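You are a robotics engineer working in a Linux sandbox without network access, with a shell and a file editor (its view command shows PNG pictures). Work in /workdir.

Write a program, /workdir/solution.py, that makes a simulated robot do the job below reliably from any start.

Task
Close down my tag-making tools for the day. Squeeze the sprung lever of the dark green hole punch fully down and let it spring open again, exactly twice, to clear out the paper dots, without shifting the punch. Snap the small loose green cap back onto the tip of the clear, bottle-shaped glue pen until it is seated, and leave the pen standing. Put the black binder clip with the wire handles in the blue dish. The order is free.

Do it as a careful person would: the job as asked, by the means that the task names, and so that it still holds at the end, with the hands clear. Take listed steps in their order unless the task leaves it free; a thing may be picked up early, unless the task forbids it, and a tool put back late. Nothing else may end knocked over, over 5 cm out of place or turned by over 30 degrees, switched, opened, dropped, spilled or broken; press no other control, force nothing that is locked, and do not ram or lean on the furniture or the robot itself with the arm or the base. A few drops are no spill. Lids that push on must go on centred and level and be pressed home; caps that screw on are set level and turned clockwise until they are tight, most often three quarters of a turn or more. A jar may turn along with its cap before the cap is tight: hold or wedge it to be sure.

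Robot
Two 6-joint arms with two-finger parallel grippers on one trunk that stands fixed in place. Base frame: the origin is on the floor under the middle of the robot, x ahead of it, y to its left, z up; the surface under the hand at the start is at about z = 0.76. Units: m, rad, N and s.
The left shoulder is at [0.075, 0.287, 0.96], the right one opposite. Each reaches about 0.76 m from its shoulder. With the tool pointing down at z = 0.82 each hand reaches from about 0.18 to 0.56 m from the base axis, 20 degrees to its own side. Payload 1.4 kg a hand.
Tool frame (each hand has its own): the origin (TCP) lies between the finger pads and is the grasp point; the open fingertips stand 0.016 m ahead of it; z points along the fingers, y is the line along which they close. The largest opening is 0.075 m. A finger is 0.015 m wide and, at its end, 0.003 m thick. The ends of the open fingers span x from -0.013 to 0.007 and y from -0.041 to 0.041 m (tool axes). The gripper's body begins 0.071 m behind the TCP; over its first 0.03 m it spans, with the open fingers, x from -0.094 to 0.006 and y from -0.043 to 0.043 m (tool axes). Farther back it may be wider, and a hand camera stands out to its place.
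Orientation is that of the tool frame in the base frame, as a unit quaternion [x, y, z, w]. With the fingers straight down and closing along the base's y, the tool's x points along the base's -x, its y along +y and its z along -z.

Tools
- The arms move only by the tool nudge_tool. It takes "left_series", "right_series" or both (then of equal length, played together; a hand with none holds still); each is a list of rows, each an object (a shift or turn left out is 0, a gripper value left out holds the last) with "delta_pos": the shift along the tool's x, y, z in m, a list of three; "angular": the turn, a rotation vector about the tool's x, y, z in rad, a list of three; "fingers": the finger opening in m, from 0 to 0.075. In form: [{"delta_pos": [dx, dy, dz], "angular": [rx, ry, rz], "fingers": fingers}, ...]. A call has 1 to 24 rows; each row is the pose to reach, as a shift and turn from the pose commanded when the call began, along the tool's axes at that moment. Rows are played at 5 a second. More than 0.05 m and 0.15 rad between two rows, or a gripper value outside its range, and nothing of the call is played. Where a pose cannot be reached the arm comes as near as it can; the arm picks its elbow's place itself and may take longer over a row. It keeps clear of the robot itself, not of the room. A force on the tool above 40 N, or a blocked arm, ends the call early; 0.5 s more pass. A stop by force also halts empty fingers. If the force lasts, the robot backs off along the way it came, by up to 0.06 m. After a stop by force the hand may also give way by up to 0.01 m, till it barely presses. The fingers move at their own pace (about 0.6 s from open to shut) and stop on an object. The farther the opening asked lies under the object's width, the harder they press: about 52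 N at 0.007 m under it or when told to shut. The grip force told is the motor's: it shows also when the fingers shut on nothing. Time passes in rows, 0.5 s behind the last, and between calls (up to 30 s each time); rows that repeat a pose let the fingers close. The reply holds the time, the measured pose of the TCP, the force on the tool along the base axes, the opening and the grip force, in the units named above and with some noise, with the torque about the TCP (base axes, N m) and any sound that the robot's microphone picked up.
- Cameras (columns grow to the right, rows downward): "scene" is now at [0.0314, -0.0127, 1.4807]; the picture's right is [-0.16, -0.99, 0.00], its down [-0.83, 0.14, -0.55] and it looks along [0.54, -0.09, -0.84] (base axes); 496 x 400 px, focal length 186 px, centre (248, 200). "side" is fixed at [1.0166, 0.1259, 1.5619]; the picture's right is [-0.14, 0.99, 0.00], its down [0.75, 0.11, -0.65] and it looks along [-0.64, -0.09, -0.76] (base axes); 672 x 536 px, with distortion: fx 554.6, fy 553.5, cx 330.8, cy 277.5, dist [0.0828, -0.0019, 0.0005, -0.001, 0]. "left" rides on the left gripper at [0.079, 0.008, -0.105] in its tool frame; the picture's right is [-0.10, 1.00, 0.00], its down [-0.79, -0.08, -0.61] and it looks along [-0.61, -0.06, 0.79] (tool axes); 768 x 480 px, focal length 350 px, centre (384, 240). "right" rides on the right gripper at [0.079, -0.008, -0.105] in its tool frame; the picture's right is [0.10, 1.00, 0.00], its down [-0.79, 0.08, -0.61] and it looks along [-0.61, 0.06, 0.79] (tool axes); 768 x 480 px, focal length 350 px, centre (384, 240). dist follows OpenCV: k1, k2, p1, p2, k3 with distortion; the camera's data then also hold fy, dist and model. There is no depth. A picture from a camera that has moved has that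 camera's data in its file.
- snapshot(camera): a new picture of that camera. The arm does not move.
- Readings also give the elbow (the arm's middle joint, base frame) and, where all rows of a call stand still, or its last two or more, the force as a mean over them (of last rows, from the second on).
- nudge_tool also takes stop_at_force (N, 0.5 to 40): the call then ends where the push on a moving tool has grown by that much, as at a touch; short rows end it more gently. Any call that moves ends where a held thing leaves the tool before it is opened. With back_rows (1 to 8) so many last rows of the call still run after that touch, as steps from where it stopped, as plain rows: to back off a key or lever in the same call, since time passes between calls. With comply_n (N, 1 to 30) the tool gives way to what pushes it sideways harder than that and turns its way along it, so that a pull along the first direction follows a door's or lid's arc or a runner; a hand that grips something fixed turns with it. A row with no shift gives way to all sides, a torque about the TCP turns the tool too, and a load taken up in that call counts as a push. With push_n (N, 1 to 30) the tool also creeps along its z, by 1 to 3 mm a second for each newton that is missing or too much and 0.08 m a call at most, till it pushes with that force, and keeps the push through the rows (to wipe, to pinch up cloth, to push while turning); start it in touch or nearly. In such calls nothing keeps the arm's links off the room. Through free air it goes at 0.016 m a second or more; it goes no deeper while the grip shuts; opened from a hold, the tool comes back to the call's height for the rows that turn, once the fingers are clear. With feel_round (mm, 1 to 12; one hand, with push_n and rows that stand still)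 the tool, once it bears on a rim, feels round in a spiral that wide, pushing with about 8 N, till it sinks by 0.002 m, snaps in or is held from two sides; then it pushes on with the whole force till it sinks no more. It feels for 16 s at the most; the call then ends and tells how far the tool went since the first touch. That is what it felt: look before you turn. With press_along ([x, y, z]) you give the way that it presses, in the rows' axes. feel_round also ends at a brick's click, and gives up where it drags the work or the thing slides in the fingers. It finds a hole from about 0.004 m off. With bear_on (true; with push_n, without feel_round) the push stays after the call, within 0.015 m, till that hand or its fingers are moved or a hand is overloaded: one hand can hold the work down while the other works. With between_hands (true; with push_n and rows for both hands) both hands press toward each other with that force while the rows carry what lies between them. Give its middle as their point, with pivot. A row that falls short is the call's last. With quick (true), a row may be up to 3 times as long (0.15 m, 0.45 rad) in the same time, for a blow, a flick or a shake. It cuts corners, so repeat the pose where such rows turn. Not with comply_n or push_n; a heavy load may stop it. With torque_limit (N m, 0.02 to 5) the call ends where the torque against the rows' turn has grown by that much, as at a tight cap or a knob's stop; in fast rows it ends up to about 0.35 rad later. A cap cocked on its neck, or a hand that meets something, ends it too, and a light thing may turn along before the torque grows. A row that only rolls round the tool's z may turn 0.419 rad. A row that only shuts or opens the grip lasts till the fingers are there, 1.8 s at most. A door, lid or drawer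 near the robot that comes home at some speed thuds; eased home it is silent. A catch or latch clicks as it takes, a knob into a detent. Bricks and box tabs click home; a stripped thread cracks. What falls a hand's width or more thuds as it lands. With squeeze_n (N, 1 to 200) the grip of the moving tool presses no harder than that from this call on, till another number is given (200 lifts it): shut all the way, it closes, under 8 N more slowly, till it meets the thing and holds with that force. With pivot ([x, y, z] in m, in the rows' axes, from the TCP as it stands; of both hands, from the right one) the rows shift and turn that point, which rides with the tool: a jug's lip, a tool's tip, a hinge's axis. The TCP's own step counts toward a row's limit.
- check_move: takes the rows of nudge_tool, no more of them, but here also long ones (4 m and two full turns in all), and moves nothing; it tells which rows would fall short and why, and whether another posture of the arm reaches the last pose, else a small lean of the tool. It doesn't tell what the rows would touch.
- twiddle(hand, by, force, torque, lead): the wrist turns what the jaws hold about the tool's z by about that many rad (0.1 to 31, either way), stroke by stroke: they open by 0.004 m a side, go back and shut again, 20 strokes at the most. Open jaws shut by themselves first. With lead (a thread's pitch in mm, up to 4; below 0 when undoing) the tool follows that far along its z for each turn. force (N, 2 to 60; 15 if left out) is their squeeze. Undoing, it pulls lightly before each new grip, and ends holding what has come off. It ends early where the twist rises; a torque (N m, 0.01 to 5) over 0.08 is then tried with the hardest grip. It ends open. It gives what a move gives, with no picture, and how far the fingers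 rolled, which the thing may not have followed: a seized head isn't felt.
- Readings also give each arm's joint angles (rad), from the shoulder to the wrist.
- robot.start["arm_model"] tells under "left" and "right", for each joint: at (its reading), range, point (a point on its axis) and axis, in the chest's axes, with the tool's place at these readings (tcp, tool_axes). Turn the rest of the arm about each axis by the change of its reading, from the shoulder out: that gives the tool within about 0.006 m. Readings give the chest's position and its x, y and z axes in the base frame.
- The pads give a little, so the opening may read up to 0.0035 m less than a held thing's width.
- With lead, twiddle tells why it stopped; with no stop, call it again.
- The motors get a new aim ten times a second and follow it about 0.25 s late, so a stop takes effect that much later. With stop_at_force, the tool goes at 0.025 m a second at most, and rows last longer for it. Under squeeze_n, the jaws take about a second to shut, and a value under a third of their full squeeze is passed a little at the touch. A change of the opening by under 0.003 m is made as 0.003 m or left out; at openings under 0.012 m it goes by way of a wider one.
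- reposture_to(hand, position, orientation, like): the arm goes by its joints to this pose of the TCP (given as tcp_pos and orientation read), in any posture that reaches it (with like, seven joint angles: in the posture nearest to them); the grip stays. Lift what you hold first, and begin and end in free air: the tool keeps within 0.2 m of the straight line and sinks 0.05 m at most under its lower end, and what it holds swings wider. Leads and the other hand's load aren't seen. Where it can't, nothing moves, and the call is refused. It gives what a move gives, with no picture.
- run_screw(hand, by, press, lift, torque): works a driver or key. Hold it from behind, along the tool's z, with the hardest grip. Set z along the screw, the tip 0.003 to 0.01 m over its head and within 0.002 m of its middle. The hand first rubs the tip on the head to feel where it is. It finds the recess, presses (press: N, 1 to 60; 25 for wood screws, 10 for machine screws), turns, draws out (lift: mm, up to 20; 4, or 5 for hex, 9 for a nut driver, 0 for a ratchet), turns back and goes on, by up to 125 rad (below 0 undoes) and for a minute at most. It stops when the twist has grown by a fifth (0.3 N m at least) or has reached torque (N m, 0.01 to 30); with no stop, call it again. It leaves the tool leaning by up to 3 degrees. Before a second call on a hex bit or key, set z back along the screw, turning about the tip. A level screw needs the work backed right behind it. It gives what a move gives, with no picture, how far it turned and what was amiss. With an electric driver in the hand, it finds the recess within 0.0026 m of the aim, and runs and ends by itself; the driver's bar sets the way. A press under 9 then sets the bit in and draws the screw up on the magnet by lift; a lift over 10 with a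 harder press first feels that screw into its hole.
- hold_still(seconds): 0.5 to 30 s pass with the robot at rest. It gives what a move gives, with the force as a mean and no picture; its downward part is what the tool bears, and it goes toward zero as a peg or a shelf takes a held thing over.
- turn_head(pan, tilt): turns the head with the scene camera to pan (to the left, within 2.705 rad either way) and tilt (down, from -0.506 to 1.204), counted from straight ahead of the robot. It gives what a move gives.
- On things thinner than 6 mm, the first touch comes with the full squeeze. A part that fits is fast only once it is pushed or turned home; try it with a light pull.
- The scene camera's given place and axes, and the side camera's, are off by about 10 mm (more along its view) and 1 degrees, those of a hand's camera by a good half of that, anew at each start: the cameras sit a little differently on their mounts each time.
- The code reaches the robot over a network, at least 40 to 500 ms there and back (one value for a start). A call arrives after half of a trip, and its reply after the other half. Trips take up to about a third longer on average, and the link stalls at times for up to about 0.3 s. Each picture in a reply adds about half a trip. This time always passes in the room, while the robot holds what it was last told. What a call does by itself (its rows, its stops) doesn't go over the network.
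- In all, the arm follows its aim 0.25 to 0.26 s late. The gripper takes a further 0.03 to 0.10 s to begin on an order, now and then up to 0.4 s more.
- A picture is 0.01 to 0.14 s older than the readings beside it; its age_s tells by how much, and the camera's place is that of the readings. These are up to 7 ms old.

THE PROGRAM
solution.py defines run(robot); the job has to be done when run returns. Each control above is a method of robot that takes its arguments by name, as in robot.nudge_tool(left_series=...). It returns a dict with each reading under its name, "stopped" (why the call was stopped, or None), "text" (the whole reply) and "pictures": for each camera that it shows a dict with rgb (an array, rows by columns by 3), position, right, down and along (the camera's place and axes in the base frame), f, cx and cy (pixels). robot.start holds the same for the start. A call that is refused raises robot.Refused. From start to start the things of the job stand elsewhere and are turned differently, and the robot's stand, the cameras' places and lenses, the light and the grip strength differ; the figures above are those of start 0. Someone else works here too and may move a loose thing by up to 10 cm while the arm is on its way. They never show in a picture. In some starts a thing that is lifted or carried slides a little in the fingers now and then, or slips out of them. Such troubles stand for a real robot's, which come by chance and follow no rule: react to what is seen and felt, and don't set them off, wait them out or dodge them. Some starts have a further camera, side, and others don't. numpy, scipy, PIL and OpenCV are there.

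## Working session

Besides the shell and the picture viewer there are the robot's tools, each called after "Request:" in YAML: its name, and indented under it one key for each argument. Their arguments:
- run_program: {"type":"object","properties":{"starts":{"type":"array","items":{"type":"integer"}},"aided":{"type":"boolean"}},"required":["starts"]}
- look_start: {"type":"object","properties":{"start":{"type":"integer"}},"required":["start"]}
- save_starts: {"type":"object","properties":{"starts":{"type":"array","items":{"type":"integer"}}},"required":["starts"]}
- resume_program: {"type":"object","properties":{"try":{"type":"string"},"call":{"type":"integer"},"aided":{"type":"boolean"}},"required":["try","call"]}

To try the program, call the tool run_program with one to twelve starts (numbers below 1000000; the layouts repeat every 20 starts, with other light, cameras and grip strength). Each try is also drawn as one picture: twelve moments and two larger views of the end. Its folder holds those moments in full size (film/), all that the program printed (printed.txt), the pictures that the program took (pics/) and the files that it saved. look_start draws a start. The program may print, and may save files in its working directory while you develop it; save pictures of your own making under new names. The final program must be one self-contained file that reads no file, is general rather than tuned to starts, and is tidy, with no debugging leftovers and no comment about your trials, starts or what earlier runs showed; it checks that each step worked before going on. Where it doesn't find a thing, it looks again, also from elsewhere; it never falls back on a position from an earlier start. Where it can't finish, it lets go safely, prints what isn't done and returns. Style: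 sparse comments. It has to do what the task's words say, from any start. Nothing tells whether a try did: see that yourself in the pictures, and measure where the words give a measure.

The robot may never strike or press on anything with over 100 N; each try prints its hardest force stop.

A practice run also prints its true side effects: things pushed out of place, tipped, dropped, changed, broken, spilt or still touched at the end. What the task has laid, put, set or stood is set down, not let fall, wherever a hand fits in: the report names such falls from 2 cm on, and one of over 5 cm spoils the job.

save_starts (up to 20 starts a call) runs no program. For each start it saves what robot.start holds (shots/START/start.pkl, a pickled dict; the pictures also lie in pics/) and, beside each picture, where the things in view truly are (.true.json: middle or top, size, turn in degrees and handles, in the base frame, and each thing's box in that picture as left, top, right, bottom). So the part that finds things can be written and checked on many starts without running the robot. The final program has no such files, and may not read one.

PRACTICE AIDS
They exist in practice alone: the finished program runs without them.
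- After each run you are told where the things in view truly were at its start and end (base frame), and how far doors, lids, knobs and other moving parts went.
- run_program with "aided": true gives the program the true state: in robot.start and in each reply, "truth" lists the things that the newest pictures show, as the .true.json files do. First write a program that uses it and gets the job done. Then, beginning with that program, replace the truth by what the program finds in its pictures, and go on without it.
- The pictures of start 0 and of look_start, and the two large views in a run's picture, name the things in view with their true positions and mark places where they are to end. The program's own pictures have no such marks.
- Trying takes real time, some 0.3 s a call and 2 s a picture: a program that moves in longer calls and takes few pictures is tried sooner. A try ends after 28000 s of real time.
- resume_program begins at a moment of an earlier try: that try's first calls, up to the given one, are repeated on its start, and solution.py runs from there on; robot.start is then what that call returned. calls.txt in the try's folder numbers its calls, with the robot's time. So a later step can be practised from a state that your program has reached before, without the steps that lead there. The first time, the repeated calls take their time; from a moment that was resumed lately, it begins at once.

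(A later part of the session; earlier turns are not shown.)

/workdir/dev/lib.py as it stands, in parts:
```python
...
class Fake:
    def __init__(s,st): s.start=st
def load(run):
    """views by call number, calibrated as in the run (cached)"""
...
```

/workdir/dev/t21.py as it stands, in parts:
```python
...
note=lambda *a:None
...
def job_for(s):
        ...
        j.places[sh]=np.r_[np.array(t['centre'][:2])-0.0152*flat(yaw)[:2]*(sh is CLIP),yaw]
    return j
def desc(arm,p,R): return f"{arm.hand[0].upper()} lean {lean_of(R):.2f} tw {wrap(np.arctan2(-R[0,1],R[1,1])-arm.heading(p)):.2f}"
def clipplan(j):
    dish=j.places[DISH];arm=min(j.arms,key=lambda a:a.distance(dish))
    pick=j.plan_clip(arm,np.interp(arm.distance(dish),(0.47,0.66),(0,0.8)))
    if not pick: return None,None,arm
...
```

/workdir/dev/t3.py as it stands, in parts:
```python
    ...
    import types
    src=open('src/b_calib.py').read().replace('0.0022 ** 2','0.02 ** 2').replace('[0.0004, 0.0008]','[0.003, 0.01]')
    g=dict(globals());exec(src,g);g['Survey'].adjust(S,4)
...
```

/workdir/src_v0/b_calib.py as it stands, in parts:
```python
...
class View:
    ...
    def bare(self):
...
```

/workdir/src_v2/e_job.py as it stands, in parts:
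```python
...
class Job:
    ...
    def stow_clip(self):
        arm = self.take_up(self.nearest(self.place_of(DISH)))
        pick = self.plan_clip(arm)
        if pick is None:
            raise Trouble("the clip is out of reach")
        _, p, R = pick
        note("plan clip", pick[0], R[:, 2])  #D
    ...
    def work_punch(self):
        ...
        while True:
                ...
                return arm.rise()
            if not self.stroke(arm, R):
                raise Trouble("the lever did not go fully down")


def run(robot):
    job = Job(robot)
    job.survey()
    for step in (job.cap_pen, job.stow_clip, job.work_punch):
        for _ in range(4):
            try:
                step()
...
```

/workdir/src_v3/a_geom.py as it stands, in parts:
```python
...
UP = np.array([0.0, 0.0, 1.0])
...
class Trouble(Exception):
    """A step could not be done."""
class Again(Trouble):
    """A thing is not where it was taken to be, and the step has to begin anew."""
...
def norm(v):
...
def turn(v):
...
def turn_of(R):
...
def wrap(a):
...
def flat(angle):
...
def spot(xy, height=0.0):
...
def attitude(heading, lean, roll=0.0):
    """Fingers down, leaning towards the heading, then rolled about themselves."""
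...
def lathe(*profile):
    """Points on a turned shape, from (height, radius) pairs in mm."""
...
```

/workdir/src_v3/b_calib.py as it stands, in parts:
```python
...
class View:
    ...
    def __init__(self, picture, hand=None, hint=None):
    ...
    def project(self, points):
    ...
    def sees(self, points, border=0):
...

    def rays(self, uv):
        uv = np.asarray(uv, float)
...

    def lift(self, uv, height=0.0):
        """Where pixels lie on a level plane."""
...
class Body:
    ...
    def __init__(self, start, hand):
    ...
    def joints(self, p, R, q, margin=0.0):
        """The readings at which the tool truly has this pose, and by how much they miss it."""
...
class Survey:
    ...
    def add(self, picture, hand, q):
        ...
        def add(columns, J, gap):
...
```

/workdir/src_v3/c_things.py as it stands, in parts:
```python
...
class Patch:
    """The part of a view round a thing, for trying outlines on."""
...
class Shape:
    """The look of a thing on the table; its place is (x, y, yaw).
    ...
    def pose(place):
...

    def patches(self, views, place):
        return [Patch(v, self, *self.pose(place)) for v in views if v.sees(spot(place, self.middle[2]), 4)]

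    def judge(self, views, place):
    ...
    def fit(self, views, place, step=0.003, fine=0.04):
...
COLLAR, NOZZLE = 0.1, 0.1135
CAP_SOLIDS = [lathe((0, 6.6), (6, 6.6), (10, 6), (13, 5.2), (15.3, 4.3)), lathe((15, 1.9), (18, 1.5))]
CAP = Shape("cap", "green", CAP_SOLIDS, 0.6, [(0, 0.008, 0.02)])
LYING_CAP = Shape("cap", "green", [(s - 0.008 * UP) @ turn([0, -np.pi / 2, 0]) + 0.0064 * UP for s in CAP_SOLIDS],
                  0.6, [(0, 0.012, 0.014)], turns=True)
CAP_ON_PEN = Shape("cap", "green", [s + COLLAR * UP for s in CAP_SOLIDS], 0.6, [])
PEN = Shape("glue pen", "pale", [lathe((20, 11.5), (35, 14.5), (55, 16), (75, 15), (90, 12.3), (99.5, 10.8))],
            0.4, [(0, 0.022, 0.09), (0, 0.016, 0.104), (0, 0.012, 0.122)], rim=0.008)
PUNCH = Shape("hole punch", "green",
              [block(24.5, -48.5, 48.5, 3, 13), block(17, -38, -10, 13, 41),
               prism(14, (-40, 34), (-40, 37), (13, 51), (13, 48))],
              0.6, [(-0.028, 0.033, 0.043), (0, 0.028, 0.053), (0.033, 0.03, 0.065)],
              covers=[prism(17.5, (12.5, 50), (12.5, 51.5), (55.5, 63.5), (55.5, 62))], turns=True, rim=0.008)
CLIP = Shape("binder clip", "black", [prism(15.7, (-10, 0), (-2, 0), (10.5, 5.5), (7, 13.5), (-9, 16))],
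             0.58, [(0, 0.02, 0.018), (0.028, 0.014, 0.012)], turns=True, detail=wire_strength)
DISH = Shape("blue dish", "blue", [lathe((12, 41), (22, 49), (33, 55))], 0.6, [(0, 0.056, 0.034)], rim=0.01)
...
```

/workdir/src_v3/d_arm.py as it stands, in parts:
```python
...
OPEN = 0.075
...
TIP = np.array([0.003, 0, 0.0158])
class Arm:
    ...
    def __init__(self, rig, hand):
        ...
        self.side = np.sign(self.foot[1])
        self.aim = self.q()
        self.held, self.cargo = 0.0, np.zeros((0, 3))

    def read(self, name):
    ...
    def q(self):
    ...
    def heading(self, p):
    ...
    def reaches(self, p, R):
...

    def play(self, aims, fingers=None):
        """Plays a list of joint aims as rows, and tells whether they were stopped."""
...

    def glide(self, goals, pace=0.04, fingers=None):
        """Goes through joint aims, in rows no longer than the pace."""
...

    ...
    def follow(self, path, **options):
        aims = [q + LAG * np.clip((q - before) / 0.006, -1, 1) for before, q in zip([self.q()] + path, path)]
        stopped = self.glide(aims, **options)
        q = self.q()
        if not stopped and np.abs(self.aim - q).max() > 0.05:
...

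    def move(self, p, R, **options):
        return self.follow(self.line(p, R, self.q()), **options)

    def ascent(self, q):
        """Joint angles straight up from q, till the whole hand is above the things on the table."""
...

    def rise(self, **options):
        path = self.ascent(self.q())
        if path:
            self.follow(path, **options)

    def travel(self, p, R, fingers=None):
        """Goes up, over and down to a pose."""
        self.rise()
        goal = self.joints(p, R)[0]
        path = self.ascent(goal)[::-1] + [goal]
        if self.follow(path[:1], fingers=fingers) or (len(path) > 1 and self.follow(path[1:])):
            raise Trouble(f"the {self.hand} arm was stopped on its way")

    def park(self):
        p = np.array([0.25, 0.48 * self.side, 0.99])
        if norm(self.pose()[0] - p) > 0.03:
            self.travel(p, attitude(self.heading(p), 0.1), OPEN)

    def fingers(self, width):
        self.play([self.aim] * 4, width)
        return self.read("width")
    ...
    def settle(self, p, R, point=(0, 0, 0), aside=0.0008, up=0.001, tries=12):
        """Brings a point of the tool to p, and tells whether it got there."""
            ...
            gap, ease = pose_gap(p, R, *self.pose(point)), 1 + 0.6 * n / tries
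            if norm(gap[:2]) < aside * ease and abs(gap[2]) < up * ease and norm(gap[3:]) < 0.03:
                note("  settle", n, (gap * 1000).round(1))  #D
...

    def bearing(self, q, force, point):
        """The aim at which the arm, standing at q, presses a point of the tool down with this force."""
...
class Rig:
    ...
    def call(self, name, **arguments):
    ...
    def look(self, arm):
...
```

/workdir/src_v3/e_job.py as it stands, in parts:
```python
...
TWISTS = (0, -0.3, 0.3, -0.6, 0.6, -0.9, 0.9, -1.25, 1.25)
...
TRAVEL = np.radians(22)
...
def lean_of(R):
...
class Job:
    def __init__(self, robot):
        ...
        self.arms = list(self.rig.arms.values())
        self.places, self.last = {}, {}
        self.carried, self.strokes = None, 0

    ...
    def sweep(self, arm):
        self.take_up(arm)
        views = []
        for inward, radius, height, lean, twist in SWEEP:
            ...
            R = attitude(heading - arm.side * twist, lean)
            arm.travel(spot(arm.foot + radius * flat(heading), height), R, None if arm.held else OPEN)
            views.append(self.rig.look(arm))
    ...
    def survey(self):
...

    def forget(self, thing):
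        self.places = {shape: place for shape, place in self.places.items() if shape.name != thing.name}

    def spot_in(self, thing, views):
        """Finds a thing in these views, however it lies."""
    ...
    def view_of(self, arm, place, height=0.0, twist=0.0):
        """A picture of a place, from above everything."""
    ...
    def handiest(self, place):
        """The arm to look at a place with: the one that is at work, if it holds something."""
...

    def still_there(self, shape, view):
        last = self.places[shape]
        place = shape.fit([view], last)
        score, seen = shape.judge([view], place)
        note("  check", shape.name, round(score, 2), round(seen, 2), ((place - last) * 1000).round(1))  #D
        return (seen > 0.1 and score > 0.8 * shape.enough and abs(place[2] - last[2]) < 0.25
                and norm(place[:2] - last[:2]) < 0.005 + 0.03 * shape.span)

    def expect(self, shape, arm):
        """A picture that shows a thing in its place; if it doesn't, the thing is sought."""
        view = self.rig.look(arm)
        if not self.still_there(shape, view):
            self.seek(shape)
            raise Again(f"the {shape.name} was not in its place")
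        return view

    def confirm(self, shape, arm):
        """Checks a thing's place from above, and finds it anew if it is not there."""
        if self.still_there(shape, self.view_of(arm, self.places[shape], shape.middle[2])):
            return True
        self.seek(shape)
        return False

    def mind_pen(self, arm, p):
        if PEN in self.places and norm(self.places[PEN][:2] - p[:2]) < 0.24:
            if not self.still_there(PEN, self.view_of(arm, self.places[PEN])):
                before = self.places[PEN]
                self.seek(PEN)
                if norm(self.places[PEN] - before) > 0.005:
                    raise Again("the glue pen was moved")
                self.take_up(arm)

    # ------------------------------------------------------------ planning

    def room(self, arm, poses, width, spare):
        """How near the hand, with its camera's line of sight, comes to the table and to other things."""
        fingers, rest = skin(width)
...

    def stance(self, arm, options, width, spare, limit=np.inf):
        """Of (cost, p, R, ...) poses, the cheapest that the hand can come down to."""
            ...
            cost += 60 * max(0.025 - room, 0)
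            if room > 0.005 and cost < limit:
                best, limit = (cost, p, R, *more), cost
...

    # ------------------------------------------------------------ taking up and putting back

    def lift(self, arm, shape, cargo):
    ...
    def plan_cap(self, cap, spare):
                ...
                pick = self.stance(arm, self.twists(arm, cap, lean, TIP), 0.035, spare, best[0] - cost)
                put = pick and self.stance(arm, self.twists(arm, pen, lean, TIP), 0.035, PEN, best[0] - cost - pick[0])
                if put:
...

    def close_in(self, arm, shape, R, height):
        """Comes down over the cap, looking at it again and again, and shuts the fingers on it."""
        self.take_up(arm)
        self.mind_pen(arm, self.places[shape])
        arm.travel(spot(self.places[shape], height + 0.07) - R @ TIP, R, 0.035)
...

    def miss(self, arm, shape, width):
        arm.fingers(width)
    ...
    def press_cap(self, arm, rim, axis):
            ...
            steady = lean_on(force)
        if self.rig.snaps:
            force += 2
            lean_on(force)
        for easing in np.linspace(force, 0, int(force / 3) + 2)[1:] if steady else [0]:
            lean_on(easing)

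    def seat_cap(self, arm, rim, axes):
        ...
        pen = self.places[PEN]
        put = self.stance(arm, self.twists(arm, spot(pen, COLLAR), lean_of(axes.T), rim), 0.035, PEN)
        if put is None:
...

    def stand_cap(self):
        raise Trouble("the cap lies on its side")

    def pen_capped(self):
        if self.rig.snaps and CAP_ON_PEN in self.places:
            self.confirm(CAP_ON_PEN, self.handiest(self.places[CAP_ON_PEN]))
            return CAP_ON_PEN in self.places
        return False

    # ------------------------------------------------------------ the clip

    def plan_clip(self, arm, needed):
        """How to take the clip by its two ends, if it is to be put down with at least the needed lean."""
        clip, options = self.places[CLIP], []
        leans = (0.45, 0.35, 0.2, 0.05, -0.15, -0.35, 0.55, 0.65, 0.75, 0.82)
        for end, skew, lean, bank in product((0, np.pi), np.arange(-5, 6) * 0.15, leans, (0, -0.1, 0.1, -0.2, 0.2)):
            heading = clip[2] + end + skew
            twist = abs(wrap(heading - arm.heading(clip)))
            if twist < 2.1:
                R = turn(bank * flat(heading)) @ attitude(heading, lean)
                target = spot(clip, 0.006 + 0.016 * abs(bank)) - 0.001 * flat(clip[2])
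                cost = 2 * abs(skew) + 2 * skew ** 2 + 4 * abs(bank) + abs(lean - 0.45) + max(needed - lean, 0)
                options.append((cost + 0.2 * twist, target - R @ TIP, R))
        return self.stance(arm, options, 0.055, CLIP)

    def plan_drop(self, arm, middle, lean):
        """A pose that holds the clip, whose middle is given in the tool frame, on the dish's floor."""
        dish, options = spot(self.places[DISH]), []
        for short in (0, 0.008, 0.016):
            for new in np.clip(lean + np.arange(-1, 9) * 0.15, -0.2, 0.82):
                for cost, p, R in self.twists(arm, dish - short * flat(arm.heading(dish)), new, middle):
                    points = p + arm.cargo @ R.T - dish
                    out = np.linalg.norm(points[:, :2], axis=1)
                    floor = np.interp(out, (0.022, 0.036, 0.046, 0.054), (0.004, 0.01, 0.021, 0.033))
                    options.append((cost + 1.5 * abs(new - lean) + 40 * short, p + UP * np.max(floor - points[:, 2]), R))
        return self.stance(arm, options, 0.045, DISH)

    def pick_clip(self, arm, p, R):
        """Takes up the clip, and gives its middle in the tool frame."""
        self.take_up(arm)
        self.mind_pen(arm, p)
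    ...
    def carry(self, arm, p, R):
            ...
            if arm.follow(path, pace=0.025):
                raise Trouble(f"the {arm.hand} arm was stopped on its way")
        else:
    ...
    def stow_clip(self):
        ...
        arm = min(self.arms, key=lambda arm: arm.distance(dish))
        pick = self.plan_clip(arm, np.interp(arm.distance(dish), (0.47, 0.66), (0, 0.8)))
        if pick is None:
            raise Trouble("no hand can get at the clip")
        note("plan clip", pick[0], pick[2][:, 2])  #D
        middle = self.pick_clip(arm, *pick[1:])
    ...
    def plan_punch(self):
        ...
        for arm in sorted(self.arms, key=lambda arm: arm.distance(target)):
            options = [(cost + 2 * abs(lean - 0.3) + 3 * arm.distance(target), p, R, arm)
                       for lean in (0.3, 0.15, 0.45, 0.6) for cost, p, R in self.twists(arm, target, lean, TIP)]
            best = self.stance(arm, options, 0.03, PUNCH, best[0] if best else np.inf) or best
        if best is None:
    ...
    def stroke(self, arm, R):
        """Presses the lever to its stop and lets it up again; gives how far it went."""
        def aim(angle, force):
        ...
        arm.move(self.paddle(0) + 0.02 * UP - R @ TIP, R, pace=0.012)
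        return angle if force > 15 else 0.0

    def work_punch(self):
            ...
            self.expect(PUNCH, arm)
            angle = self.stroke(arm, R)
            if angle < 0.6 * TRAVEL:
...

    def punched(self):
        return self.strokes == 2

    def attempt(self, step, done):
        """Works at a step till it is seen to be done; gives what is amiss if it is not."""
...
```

```bash
cd /workdir && cat > /tmp/ed1.py <<'E'
import re
def sub(f, a, b, n=1):
    s = open(f).read()
    assert s.count(a) >= 1, (f, a)
    assert n != 1 or s.count(a) == 1, (f, a, s.count(a))
    open(f, 'w').write(s.replace(a, b))
def between(f, start, end, new):
    s = open(f).read(); i = s.index(start); j = s.index(end, i) if end else len(s)
    open(f, 'w').write(s[:i] + new + s[j:])
E
cat > /tmp/e2.py <<'E'
exec(open('/tmp/ed1.py').read())
A='src/d_arm.py'
sub(A,'''        self.aim = self.q()
        self.held, self.cargo''','''        self.aim, self.unsure = self.q(), False
        self.held, self.cargo''')
between(A,'    def play(self','    def glide(','''    def series(self, aims, fingers=None):
        """Joint aims as rows for the robot, counted from the present aim."""
        p0, R0 = self.chain.pose(self.aim)
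        grip = {} if fingers is None else {"fingers": float(fingers)}
        return {self.hand + "_series": [{"delta_pos": (R0.T @ (p - p0)).tolist(), "angular": turn_of(R0.T @ R).tolist(), **grip}
                                        for p, R in map(self.chain.pose, aims)]}

    def allowed(self, q, force):
        """Whether the robot would let the arm come down to q and press there with this force."""
        top = ([q] + self.ascent(q))[-1]
        aims = [*np.linspace(self.aim, top, 7)[1:], q, self.bearing(q, force, TIP)]
        text = self.rig.call("check_move", **self.series(aims))["text"]
        return str(len(aims)) not in text.partition("fall short: row")[2].partition("(")[0]

    def play(self, aims, fingers=None):
        """Plays a list of joint aims, and tells whether they were stopped."""
        for first in range(0, len(aims), 24):
            lead, part = self.aim - self.q(), aims[first:first + 24]
            reply = self.rig.call("nudge_tool", **self.series(part, fingers))
            stopped = reply["stopped"] or "out of reach" in reply["text"]
            self.aim = part[-1]
            if stopped:
                self.rig.call("hold_still", seconds=1.0)
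                self.aim, self.unsure = self.q() + lead * (not reply["stopped"]), True
            if self.read("width") < 0.4 * self.held:
                self.held, self.cargo = 0.0, np.zeros((0, 3))
                raise Again("it slipped out of the fingers")
            if stopped:
                return True
        return False

''')
between(A,'        stopped = self.glide(aims, **options)\n        q = self.q()','    def move(','''        return self.glide(aims, **options)

''')
between(A,'    def rise(self','    def park(','''    def rise(self, **options):
        """Goes straight up; after a stop, the aim is taken anew from where the arm hangs freely."""
        for _ in range(3):
            path = self.ascent(self.q())
            if path:
                self.follow(path, **options)
            if not self.unsure:
                return
            self.rig.call("hold_still", seconds=1.0)
            self.aim, self.unsure = self.q(), False

    def travel(self, p, R, fingers=OPEN):
        """Goes up, over and down to a pose."""
        self.rise()
        goal = self.joints(p, R)[0]
        path = self.ascent(goal)[::-1] + [goal]
        if self.follow(path[:1], fingers=None if self.held else fingers) or (path[1:] and self.follow(path[1:])):
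            raise Again(f"the {self.hand} arm was stopped on its way")

''')
sub(A,'attitude(self.heading(p), 0.1), OPEN)','attitude(self.heading(p), 0.1))')
sub(A,'norm(gap[3:]) < 0.03:','norm(gap[3:]) < 0.03 + 0.003 * n:')
C='src/c_things.py'
sub(C,'''        return [Patch(v, self, *self.pose(place)) for v in views if v.sees(spot(place, self.middle[2]), 4)]''',
'''        p, R = self.pose(place)
        return [Patch(view, self, p, R) for view in views if view.sees(p + self.points @ R.T).mean() > 0.3]''')
sub(C,'''[(s - 0.008 * UP) @ turn([0, -np.pi / 2, 0]) + 0.0064 * UP for s in CAP_SOLIDS],
                  0.6, [(0, 0.012, 0.014)], turns=True)''','''[(s - 0.0045 * UP) @ turn([0, -np.pi / 2, 0]) + 0.0064 * UP for s in CAP_SOLIDS],
                  0.6, [(0.004, 0.012, 0.014)], turns=True)''')
J='src/e_job.py'
sub(J,'R, None if arm.held else OPEN)','R)',2)
sub(J,'''        self.places, self.last = {}, {}
''','''        self.places, self.last, self.trusted = {}, {}, set()
''')
between(J,'    def still_there(','    # ------------------------------------------------------------ planning','''    def still_there(self, shape, view):
        """False if the picture shows that a thing has left its place."""
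        last = self.places[shape]
        if shape in self.trusted or shape.judge([view], last)[1] < 0.1:
            note("  BLIND", shape.name)  #D
            return True
        place = shape.fit([view], last)
        score, seen = shape.judge([view], place)
        note("  check", shape.name, round(score, 2), round(seen, 2), ((place - last) * 1000).round(1))  #D
        return score > 0.8 * shape.enough and shape.alike(place, last)

    def has_moved(self, shape):
        """Finds a thing anew after a doubtful picture. If it has stayed put, such pictures no longer count."""
        before = self.places[shape]
        self.seek(shape)
        if shape in self.places and shape.alike(self.places[shape], before):
            self.trusted.add(shape)
            return False
        return True

    def expect(self, shape, arm):
        """A picture that shows a thing in its place."""
        view = self.rig.look(arm)
        if not self.still_there(shape, view):
            self.has_moved(shape)
            raise Again(f"the {shape.name} did not show in its place")
        return view

    def mind_pen(self, arm, p):
        """Makes sure of the pen's place before the hand comes down near it."""
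        if PEN in self.places and norm(self.places[PEN][:2] - p[:2]) < 0.24:
            if not self.still_there(PEN, self.view_of(arm, self.places[PEN])) and self.has_moved(PEN):
                raise Again("the glue pen was moved")
        self.take_up(arm)

''')
sub(C,'''    def patches(self''','''    def alike(self, one, two):
        return abs(wrap(one[2] - two[2])) < 0.25 and norm(one[:2] - two[:2]) < 0.005 + 0.03 * self.span

    def patches(self''')
sub(J,'''        self.places = {shape: place for shape, place in self.places.items() if shape.name != thing.name}
''','''        self.places = {shape: place for shape, place in self.places.items() if shape.name != thing.name}
        self.trusted &= set(self.places)
''')
sub(J,'def stance(self, arm, options, width, spare, limit=np.inf):','def stance(self, arm, options, width, spare, limit=np.inf, force=5):')
sub(J,'if room > 0.005 and cost < limit:','if room > 0.005 and cost < limit and self.take_up(arm).allowed(q, force):')
sub(J,'''put = pick and self.stance(arm, self.twists(arm, pen, lean, TIP), 0.035, PEN, best[0] - cost - pick[0])''',
'''put = pick and self.stance(arm, self.twists(arm, pen, lean, TIP), 0.035, PEN, best[0] - cost - pick[0], 20)''')
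sub(J,'''lean_of(axes.T), rim), 0.035, PEN)''','''lean_of(axes.T), rim), 0.035, PEN, force=18)''')
sub(J,'''        self.take_up(arm)
        self.mind_pen(''','''        self.mind_pen(''',3)
between(J,'    def close_in(','    def miss(','''    def close_in(self, arm, shape, R, height, girth=0.012):
        """Comes down over the cap, looking at it again and again, and shuts the fingers at this height."""
        self.mind_pen(arm, self.places[shape])
        arm.travel(spot(self.places[shape], height + 0.07) - R @ TIP, R, girth + 0.023)
        views = []
        for above in (0.07, 0.025, 0.004):
            arm.move(spot(self.places[shape], height + above) - R @ TIP, R, pace=0.012)
            views.append(self.expect(shape, arm))
            self.places[shape] = shape.fit(views, self.places[shape])
        arm.settle(spot(self.places[shape], height), R, TIP)
        if abs(arm.fingers(0.0) - girth) > 0.005:
            self.miss(arm, shape, girth + 0.023)

''')
sub(J,'''        if self.rig.snaps:
            force += 2
            lean_on(force)
        for easing in np.linspace(force, 0, int(force / 3) + 2)[1:] if steady else [0]:
            lean_on(easing)
''','''        if self.rig.snaps:
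            lean_on(force + 2)
        arm.glide(np.linspace(arm.aim, arm.q(), 6)[1:])
        note("  press eased", ((arm.pose(rim)[0] - axis) * 1000).round(1), arm.read("force"))  #D
''')
between(J,'    def stand_cap(self):','    # ------------------------------------------------------------ the clip','''    def stand_cap(self):
        """Stands the lying cap on its rim, or else lays it so that this can be done next."""
        cap = self.places[LYING_CAP]
        wide, ahead = TWISTS + (-1.6, 1.6, -1.95, 1.95), TWISTS[:3]
        ways = [(np.pi, 0.8, -0.42, wide), (np.pi, 0.7, -0.5, wide), (0, -0.45, 0.8, wide)]
        ways += [(end, lean, lean, twists) for lean in (0.4, 0.15, 0.65) for end, twists in ((np.pi, ahead), (0, wide[-2:]))]
        for (end, before, after, twists), arm in product(ways, sorted(self.arms, key=lambda arm: arm.distance(cap))):
            R = attitude(cap[2] + end, before)
            if not self.stance(arm, [(0, spot(cap, 0.0045) - R @ TIP, R)], 0.035, LYING_CAP):
                continue
            options = [(cost + 5 * norm(free - spot(cap)), p, R2) for free in self.free_spots(cap, (0, 0.05, 0.1, 0.15), 0.025)
                       for cost, p, R2 in self.twists(arm, free + 0.006 * UP, after, TIP, twists)
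                       if before != after or 0.38 < arm.distance(free) < 0.5]
            put = self.stance(arm, options, 0.035, LYING_CAP)
            if put:
                note("plan stand", arm.hand, end, before, after, put[0], put[1])  #D
                self.close_in(arm, LYING_CAP, R, 0.0045)
                (p, R), (origin, axes) = arm.pose(), Shape.pose(self.places[LYING_CAP])
                self.lift(arm, LYING_CAP, (origin + LYING_CAP.points @ axes.T - p) @ R)
                return self.set_down(arm, *put[1:])
        raise Trouble("the cap lies where no hand can stand it up")

    def pen_capped(self):
        """Whether the cap has snapped and shows on the pen, which may have shifted under it."""
        if not (self.rig.snaps and CAP_ON_PEN in self.places):
            return False
        last = self.places[CAP_ON_PEN]
        view = self.view_of(self.handiest(last), last, COLLAR)
        place = CAP_ON_PEN.fit([view], last, 0.005)
        score, seen = CAP_ON_PEN.judge([view], place)
        note("  capped", round(score, 2), round(seen, 2), ((place - last) * 1000).round(1))  #D
        if score > 0.55 and seen > 0.5:
            self.places[CAP_ON_PEN] = place
        else:
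            self.seek(CAP)
        if CAP_ON_PEN in self.places:
            self.places[PEN] = self.places[CAP_ON_PEN]
        return CAP_ON_PEN in self.places

''')
sub(J,'''    # ------------------------------------------------------------ taking up and putting back
''','''    def free_spots(self, near, distances, radius):
        """Bare bits of table round a place, clear of all things that aren't at that place."""
        ring = radius * np.vstack([lathe((0, 1000), (0, 500)), np.zeros(3)])
        others = [(spot(place) + along * flat(place[2]), size) for shape, place in self.places.items()
                  for along, size, _ in shape.bulk if norm(place[:2] - near[:2]) > 0.01]
        for distance in distances:
            for angle in np.arange(12 if distance else 1) * np.pi / 6:
                p = spot(near) + distance * flat(angle)
                if all(norm(p - middle) > size + radius for middle, size in others):
                    if any(view.shows_bare(p + ring) for view in self.rig.survey.views):
                        yield p

    # ------------------------------------------------------------ taking up and putting back
''')
sub('src/b_calib.py','''    def rays(self''','''    def shows_bare(self, points):
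        if not self.sees(points).all():
            return False
        u, v = self.project(points).astype(int).T
        return np.mean(self.bare[v, u] & (self.clear[v, u] > 0)) > 0.9

    def rays(self''')
# clip
sub(J,'''    def plan_clip(self, arm, needed):
        """How to take the clip by its two ends, if it is to be put down with at least the needed lean."""
        clip, options = self.places[CLIP], []
''','''    def plan_clip(self, arm, limit=np.inf):
        """How to take the clip by its two ends, best with the lean that it takes to reach the dish."""
        clip, options = self.places[CLIP], []
        needed = np.interp(arm.distance(self.places[DISH]), (0.47, 0.66), (0, 0.8))
''')
sub(J,'abs(lean - 0.45) + max(needed - lean, 0)','abs(lean - 0.45) + 2 * max(needed - lean, 0)')
sub(J,'return self.stance(arm, options, 0.055, CLIP)','return self.stance(arm, options, 0.055, CLIP, limit)')
sub(J,'''    def plan_drop(''','''    def shift_pen(self, taker):
        """Sets the capped pen a little aside by its collar, once, to make room for the hand that takes the clip."""
        if CAP_ON_PEN not in self.places or self.shifted:
            raise Trouble("no hand can get at the clip")
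        pen, clip, best = self.places[PEN], spot(self.places[CLIP]), (np.inf, None)
        arm, R = self.plan_cap(spot(pen, COLLAR - 0.004), PEN)
        for free in sorted(self.free_spots(pen, [0.036], 0.018), key=lambda free: -norm(free - clip))[:4]:
            self.places[PEN] = free * [1, 1, 0]
            pick = arm.reaches(free + COLLAR * UP - R @ TIP, R) and self.plan_clip(taker, best[0])
            best = (pick[0], free - spot(pen)) if pick else best
        self.places[PEN], shift = pen, best[1]
        if shift is None:
            raise Trouble("no hand can get at the clip")
        note("plan shift", arm.hand, best)  #D
        self.close_in(arm, CAP_ON_PEN, R, COLLAR - 0.004, 0.021)
        p, R = arm.pose()
        self.shifted = True
        arm.move(p + 0.01 * UP, R, pace=0.005)
        arm.move(p + shift + 0.008 * UP, R, pace=0.008)
        arm.settle(p + shift + 0.003 * UP, R, aside=0.002, up=0.002, tries=4)
        arm.settle(p + shift, R, aside=0.002, tries=4)
        self.places[PEN] = self.places[CAP_ON_PEN] = self.places[CAP_ON_PEN] + (arm.pose()[0] - p) * [1, 1, 0]
        arm.fingers(0.044)
        arm.move(p + shift + 0.04 * UP, R, pace=0.012)
        arm.rise()

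    def plan_drop(''')
sub(J,'''        pick = self.plan_clip(arm, np.interp(arm.distance(dish), (0.47, 0.66), (0, 0.8)))
        if pick is None:
            raise Trouble("no hand can get at the clip")
''','''        pick = self.plan_clip(arm)
        if pick is None:
            return self.shift_pen(arm)
''')
sub(J,'self.carried, self.strokes = None, 0','self.carried, self.shifted, self.strokes = None, False, 0')
sub(J,'''                raise Trouble(f"the {arm.hand} arm was stopped on its way")''','''                raise Again(f"the {arm.hand} arm was stopped on its way")''')
# punch
sub(J,'''            options = [(cost + 2 * abs(lean - 0.3) + 3 * arm.distance(target), p, R, arm)
                       for lean in (0.3, 0.15, 0.45, 0.6) for cost, p, R in self.twists(arm, target, lean, TIP)]
            best = self.stance(arm, options, 0.03, PUNCH, best[0] if best else np.inf) or best''',
'''            options = [(cost + 2 * abs(lean - 0.3) + 3 * arm.distance(target), p, R, arm)
                       for lean in (0.3, 0.15, 0, 0.45, 0.6) for cost, p, R in self.twists(arm, target, lean, TIP)]
            best = self.stance(arm, options, 0.03, PUNCH, best[0] if best else np.inf, 42) or best''')
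sub(J,'gives how far it went."""','tells whether it was fully down."""')
sub(J,'''        return angle if force > 15 else 0.0
''','''        return force > 15 and angle > TRAVEL - (0.12 if force > 28 else 0.02)
''')
between(J,'            angle = self.stroke(arm, R)','    def punched','''            if not self.stroke(arm, R):
                self.forget(PUNCH)
                raise Again("the lever did not go fully down")
            self.strokes += 1
            if arm.unsure:
                break
            arm.fingers(0.05)
        arm.rise()

''')
between(J,'    def attempt(',None,'''    # ------------------------------------------------------------ the whole

    def attempt(self, step, done):
        """Works at a step till it is seen to be done; gives what is amiss if it is not."""
        amiss = "it did not work out"
        for tries_left in range(6, -1, -1):
            try:
                self.clear_hands()
                if done():
                    return None
                if tries_left:
                    step()
            except Again as trouble:
                note("AGAIN", trouble)  #D
                amiss = str(trouble)
            except Trouble as trouble:
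                note("TROUBLE", trouble)  #D
                return str(trouble)
        return amiss

    def withdraw(self):
        for move in [self.clear_hands] + [arm.park for arm in self.arms]:
            try:
                move()
            except Trouble as trouble:
                print(f"The hands may not be clear: {trouble}.")


def run(robot):
    job = Job(robot)
    steps = {"capping the glue pen": (job.cap_pen, job.pen_capped),
             "putting the clip in the dish": (job.stow_clip, job.clip_stowed),
             "working the punch twice": (job.work_punch, job.punched)}
    amiss = dict.fromkeys(steps, job.attempt(job.survey, job.surveyed))
    if job.surveyed():
        for _ in range(2):
            amiss = {name: job.attempt(*step) for name, step in steps.items()}
    job.withdraw()
    for name, why in amiss.items():
        if why:
            print(f"Not done: {name} ({why}).")
''')
sub(J,'''    def forget(self''','''    def surveyed(self):
        return any(view.pinned for view in self.rig.survey.views)

    def forget(self''')
E
python3 /tmp/e2.py && ./build.sh dev/rec.py && cd dev && python3 - <<'E'
s=open('lib.py').read()
s=s.replace("    def __init__(s,st): s.start=st\n","    Refused=KeyError\n    def __init__(s,st): s.start=st\n    def check_move(s,**k): return {'text':'every row is in reach'}\n")
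open('lib.py','w').write(s)
s=open('t21.py').read()
s=s.replace("j.plan_clip(arm,np.interp(arm.distance(dish),(0.47,0.66),(0,0.8)))","j.plan_clip(arm)").replace("    return j\n","    j.take_up=lambda a:a\n    return j\n")
open('t21.py','w').write(s)
E
export OMP_NUM_THREADS=1; python3 t21.py
```

```text
0 cap L lean 0.42 tw 0.00 | clip 0.55 L lean 0.75 tw -0.27 sk -0.00 room 0.023 bank 0.00 | drop 1.02 L lean 0.82 tw 0.00 | punch R lean 0.30 tw -0.01 5.9s
1 cap R lean 0.42 tw 0.00 | clip 1.37 L lean 0.45 tw 0.86 sk 0.00 room 0.005 bank 0.00 | drop 0.00 L lean 0.45 tw 0.00 | punch R lean 0.30 tw -0.01 0.7s
2 cap L lean 0.32 tw -0.30 | clip 0.28 L lean 0.55 tw -0.89 sk -0.00 room 0.026 bank 0.00 | drop 0.23 L lean 0.70 tw 0.00 | punch R lean 0.30 tw -0.01 0.9s
3 cap L lean 0.72 tw -0.30 | clip 0.20 L lean 0.45 tw 1.03 sk 0.00 room 0.061 bank 0.00 | drop 0.00 L lean 0.45 tw 0.00 | punch R lean 0.30 tw -0.02 0.7s
4 cap L lean 0.42 tw 0.00 | clip 0.36 L lean 0.65 tw -0.79 sk -0.00 room 0.039 bank 0.00 | drop 0.00 L lean 0.65 tw 0.00 | punch R lean 0.45 tw -0.01 0.6s
5 cap R lean 0.42 tw 0.30 | clip 0.20 L lean 0.45 tw -0.69 sk -0.00 room 0.060 bank 0.00 | drop 0.22 L lean 0.60 tw 0.00 | punch R lean 0.30 tw -0.01 0.6s
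6 cap L lean 0.32 tw 0.00 | clip 0.50 L lean 0.45 tw 1.03 sk 0.00 room 0.023 bank 0.00 | drop 0.22 L lean 0.60 tw 0.00 | punch R lean 0.30 tw -0.02 0.7s
7 cap L lean 0.72 tw -0.60 | clip 0.36 L lean 0.55 tw 1.01 sk -0.00 room 0.034 bank 0.00 | drop 0.23 L lean 0.70 tw 0.00 | punch R lean 0.30 tw -0.01 0.8s
8 cap L lean 0.62 tw 0.00 | clip 0.09 L lean 0.45 tw 0.42 sk 0.00 room 0.058 bank 0.00 | drop 0.22 L lean 0.60 tw 0.00 | punch R lean 0.30 tw -0.01 0.9s
9 cap R lean 0.42 tw 0.00 | clip 0.29 L lean 0.65 tw -0.44 sk 0.00 room 0.039 bank 0.00 | drop 0.00 L lean 0.65 tw 0.00 | punch R lean 0.30 tw -0.01 0.6s
10 cap R lean 0.72 tw 0.00 | NOPICK | punch R lean 0.30 tw -0.01 4.0s
11 cap L lean 0.62 tw -0.60 | clip 0.52 L lean 0.45 tw -0.24 sk 0.00 room 0.017 bank 0.00 | drop 0.00 L lean 0.45 tw 0.00 | punch R lean 0.30 tw -0.01 0.9s
12 cap R lean 0.42 tw 0.00 | clip 0.06 L lean 0.45 tw -0.30 sk 0.00 room 0.037 bank 0.00 | drop 0.00 L lean 0.45 tw 0.00 | punch R lean 0.30 tw -0.02 0.9s
13 cap R lean 0.42 tw 0.00 | clip 0.23 L lean 0.55 tw 0.33 sk 0.00 room 0.054 bank 0.00 | drop 0.00 L lean 0.55 tw 0.00 | punch R lean 0.45 tw -0.01 0.8s
14 cap L lean 0.52 tw 0.00 | clip 0.13 L lean 0.45 tw 0.67 sk 0.00 room 0.061 bank 0.00 | drop 0.00 L lean 0.45 tw 0.00 | punch R lean 0.30 tw -0.01 1.4s
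15 cap L lean 0.42 tw 0.00 | clip 0.04 L lean 0.45 tw -0.20 sk 0.00 room 0.060 bank 0.00 | drop 0.22 L lean 0.60 tw 0.00 | punch R lean 0.45 tw -0.00 0.7s
16 cap L lean 0.42 tw 0.00 | clip 0.47 L lean 0.55 tw -0.26 sk -0.00 room 0.020 bank 0.00 | drop 0.00 L lean 0.55 tw 0.00 | punch R lean 0.30 tw -0.01 0.9s
17 cap L lean 0.32 tw 0.30 | clip 0.59 L lean 0.65 tw 0.24 sk 0.15 room 0.032 bank 0.00 | drop 0.00 L lean 0.65 tw 0.00 | punch R lean 0.30 tw -0.01 1.6s
18 cap L lean 0.62 tw -0.60 | clip 0.47 L lean 0.55 tw 1.45 sk 0.00 room 0.051 bank 0.00 | drop 0.00 L lean 0.55 tw 0.00 | punch R lean 0.30 tw -0.01 1.0s
19 cap R lean 0.42 tw 0.00 | clip 0.53 L lean 0.65 tw 0.16 sk -0.00 room 0.020 bank 0.00 | drop 0.00 L lean 0.65 tw 0.00 | punch R lean 0.30 tw -0.01 0.8s
```

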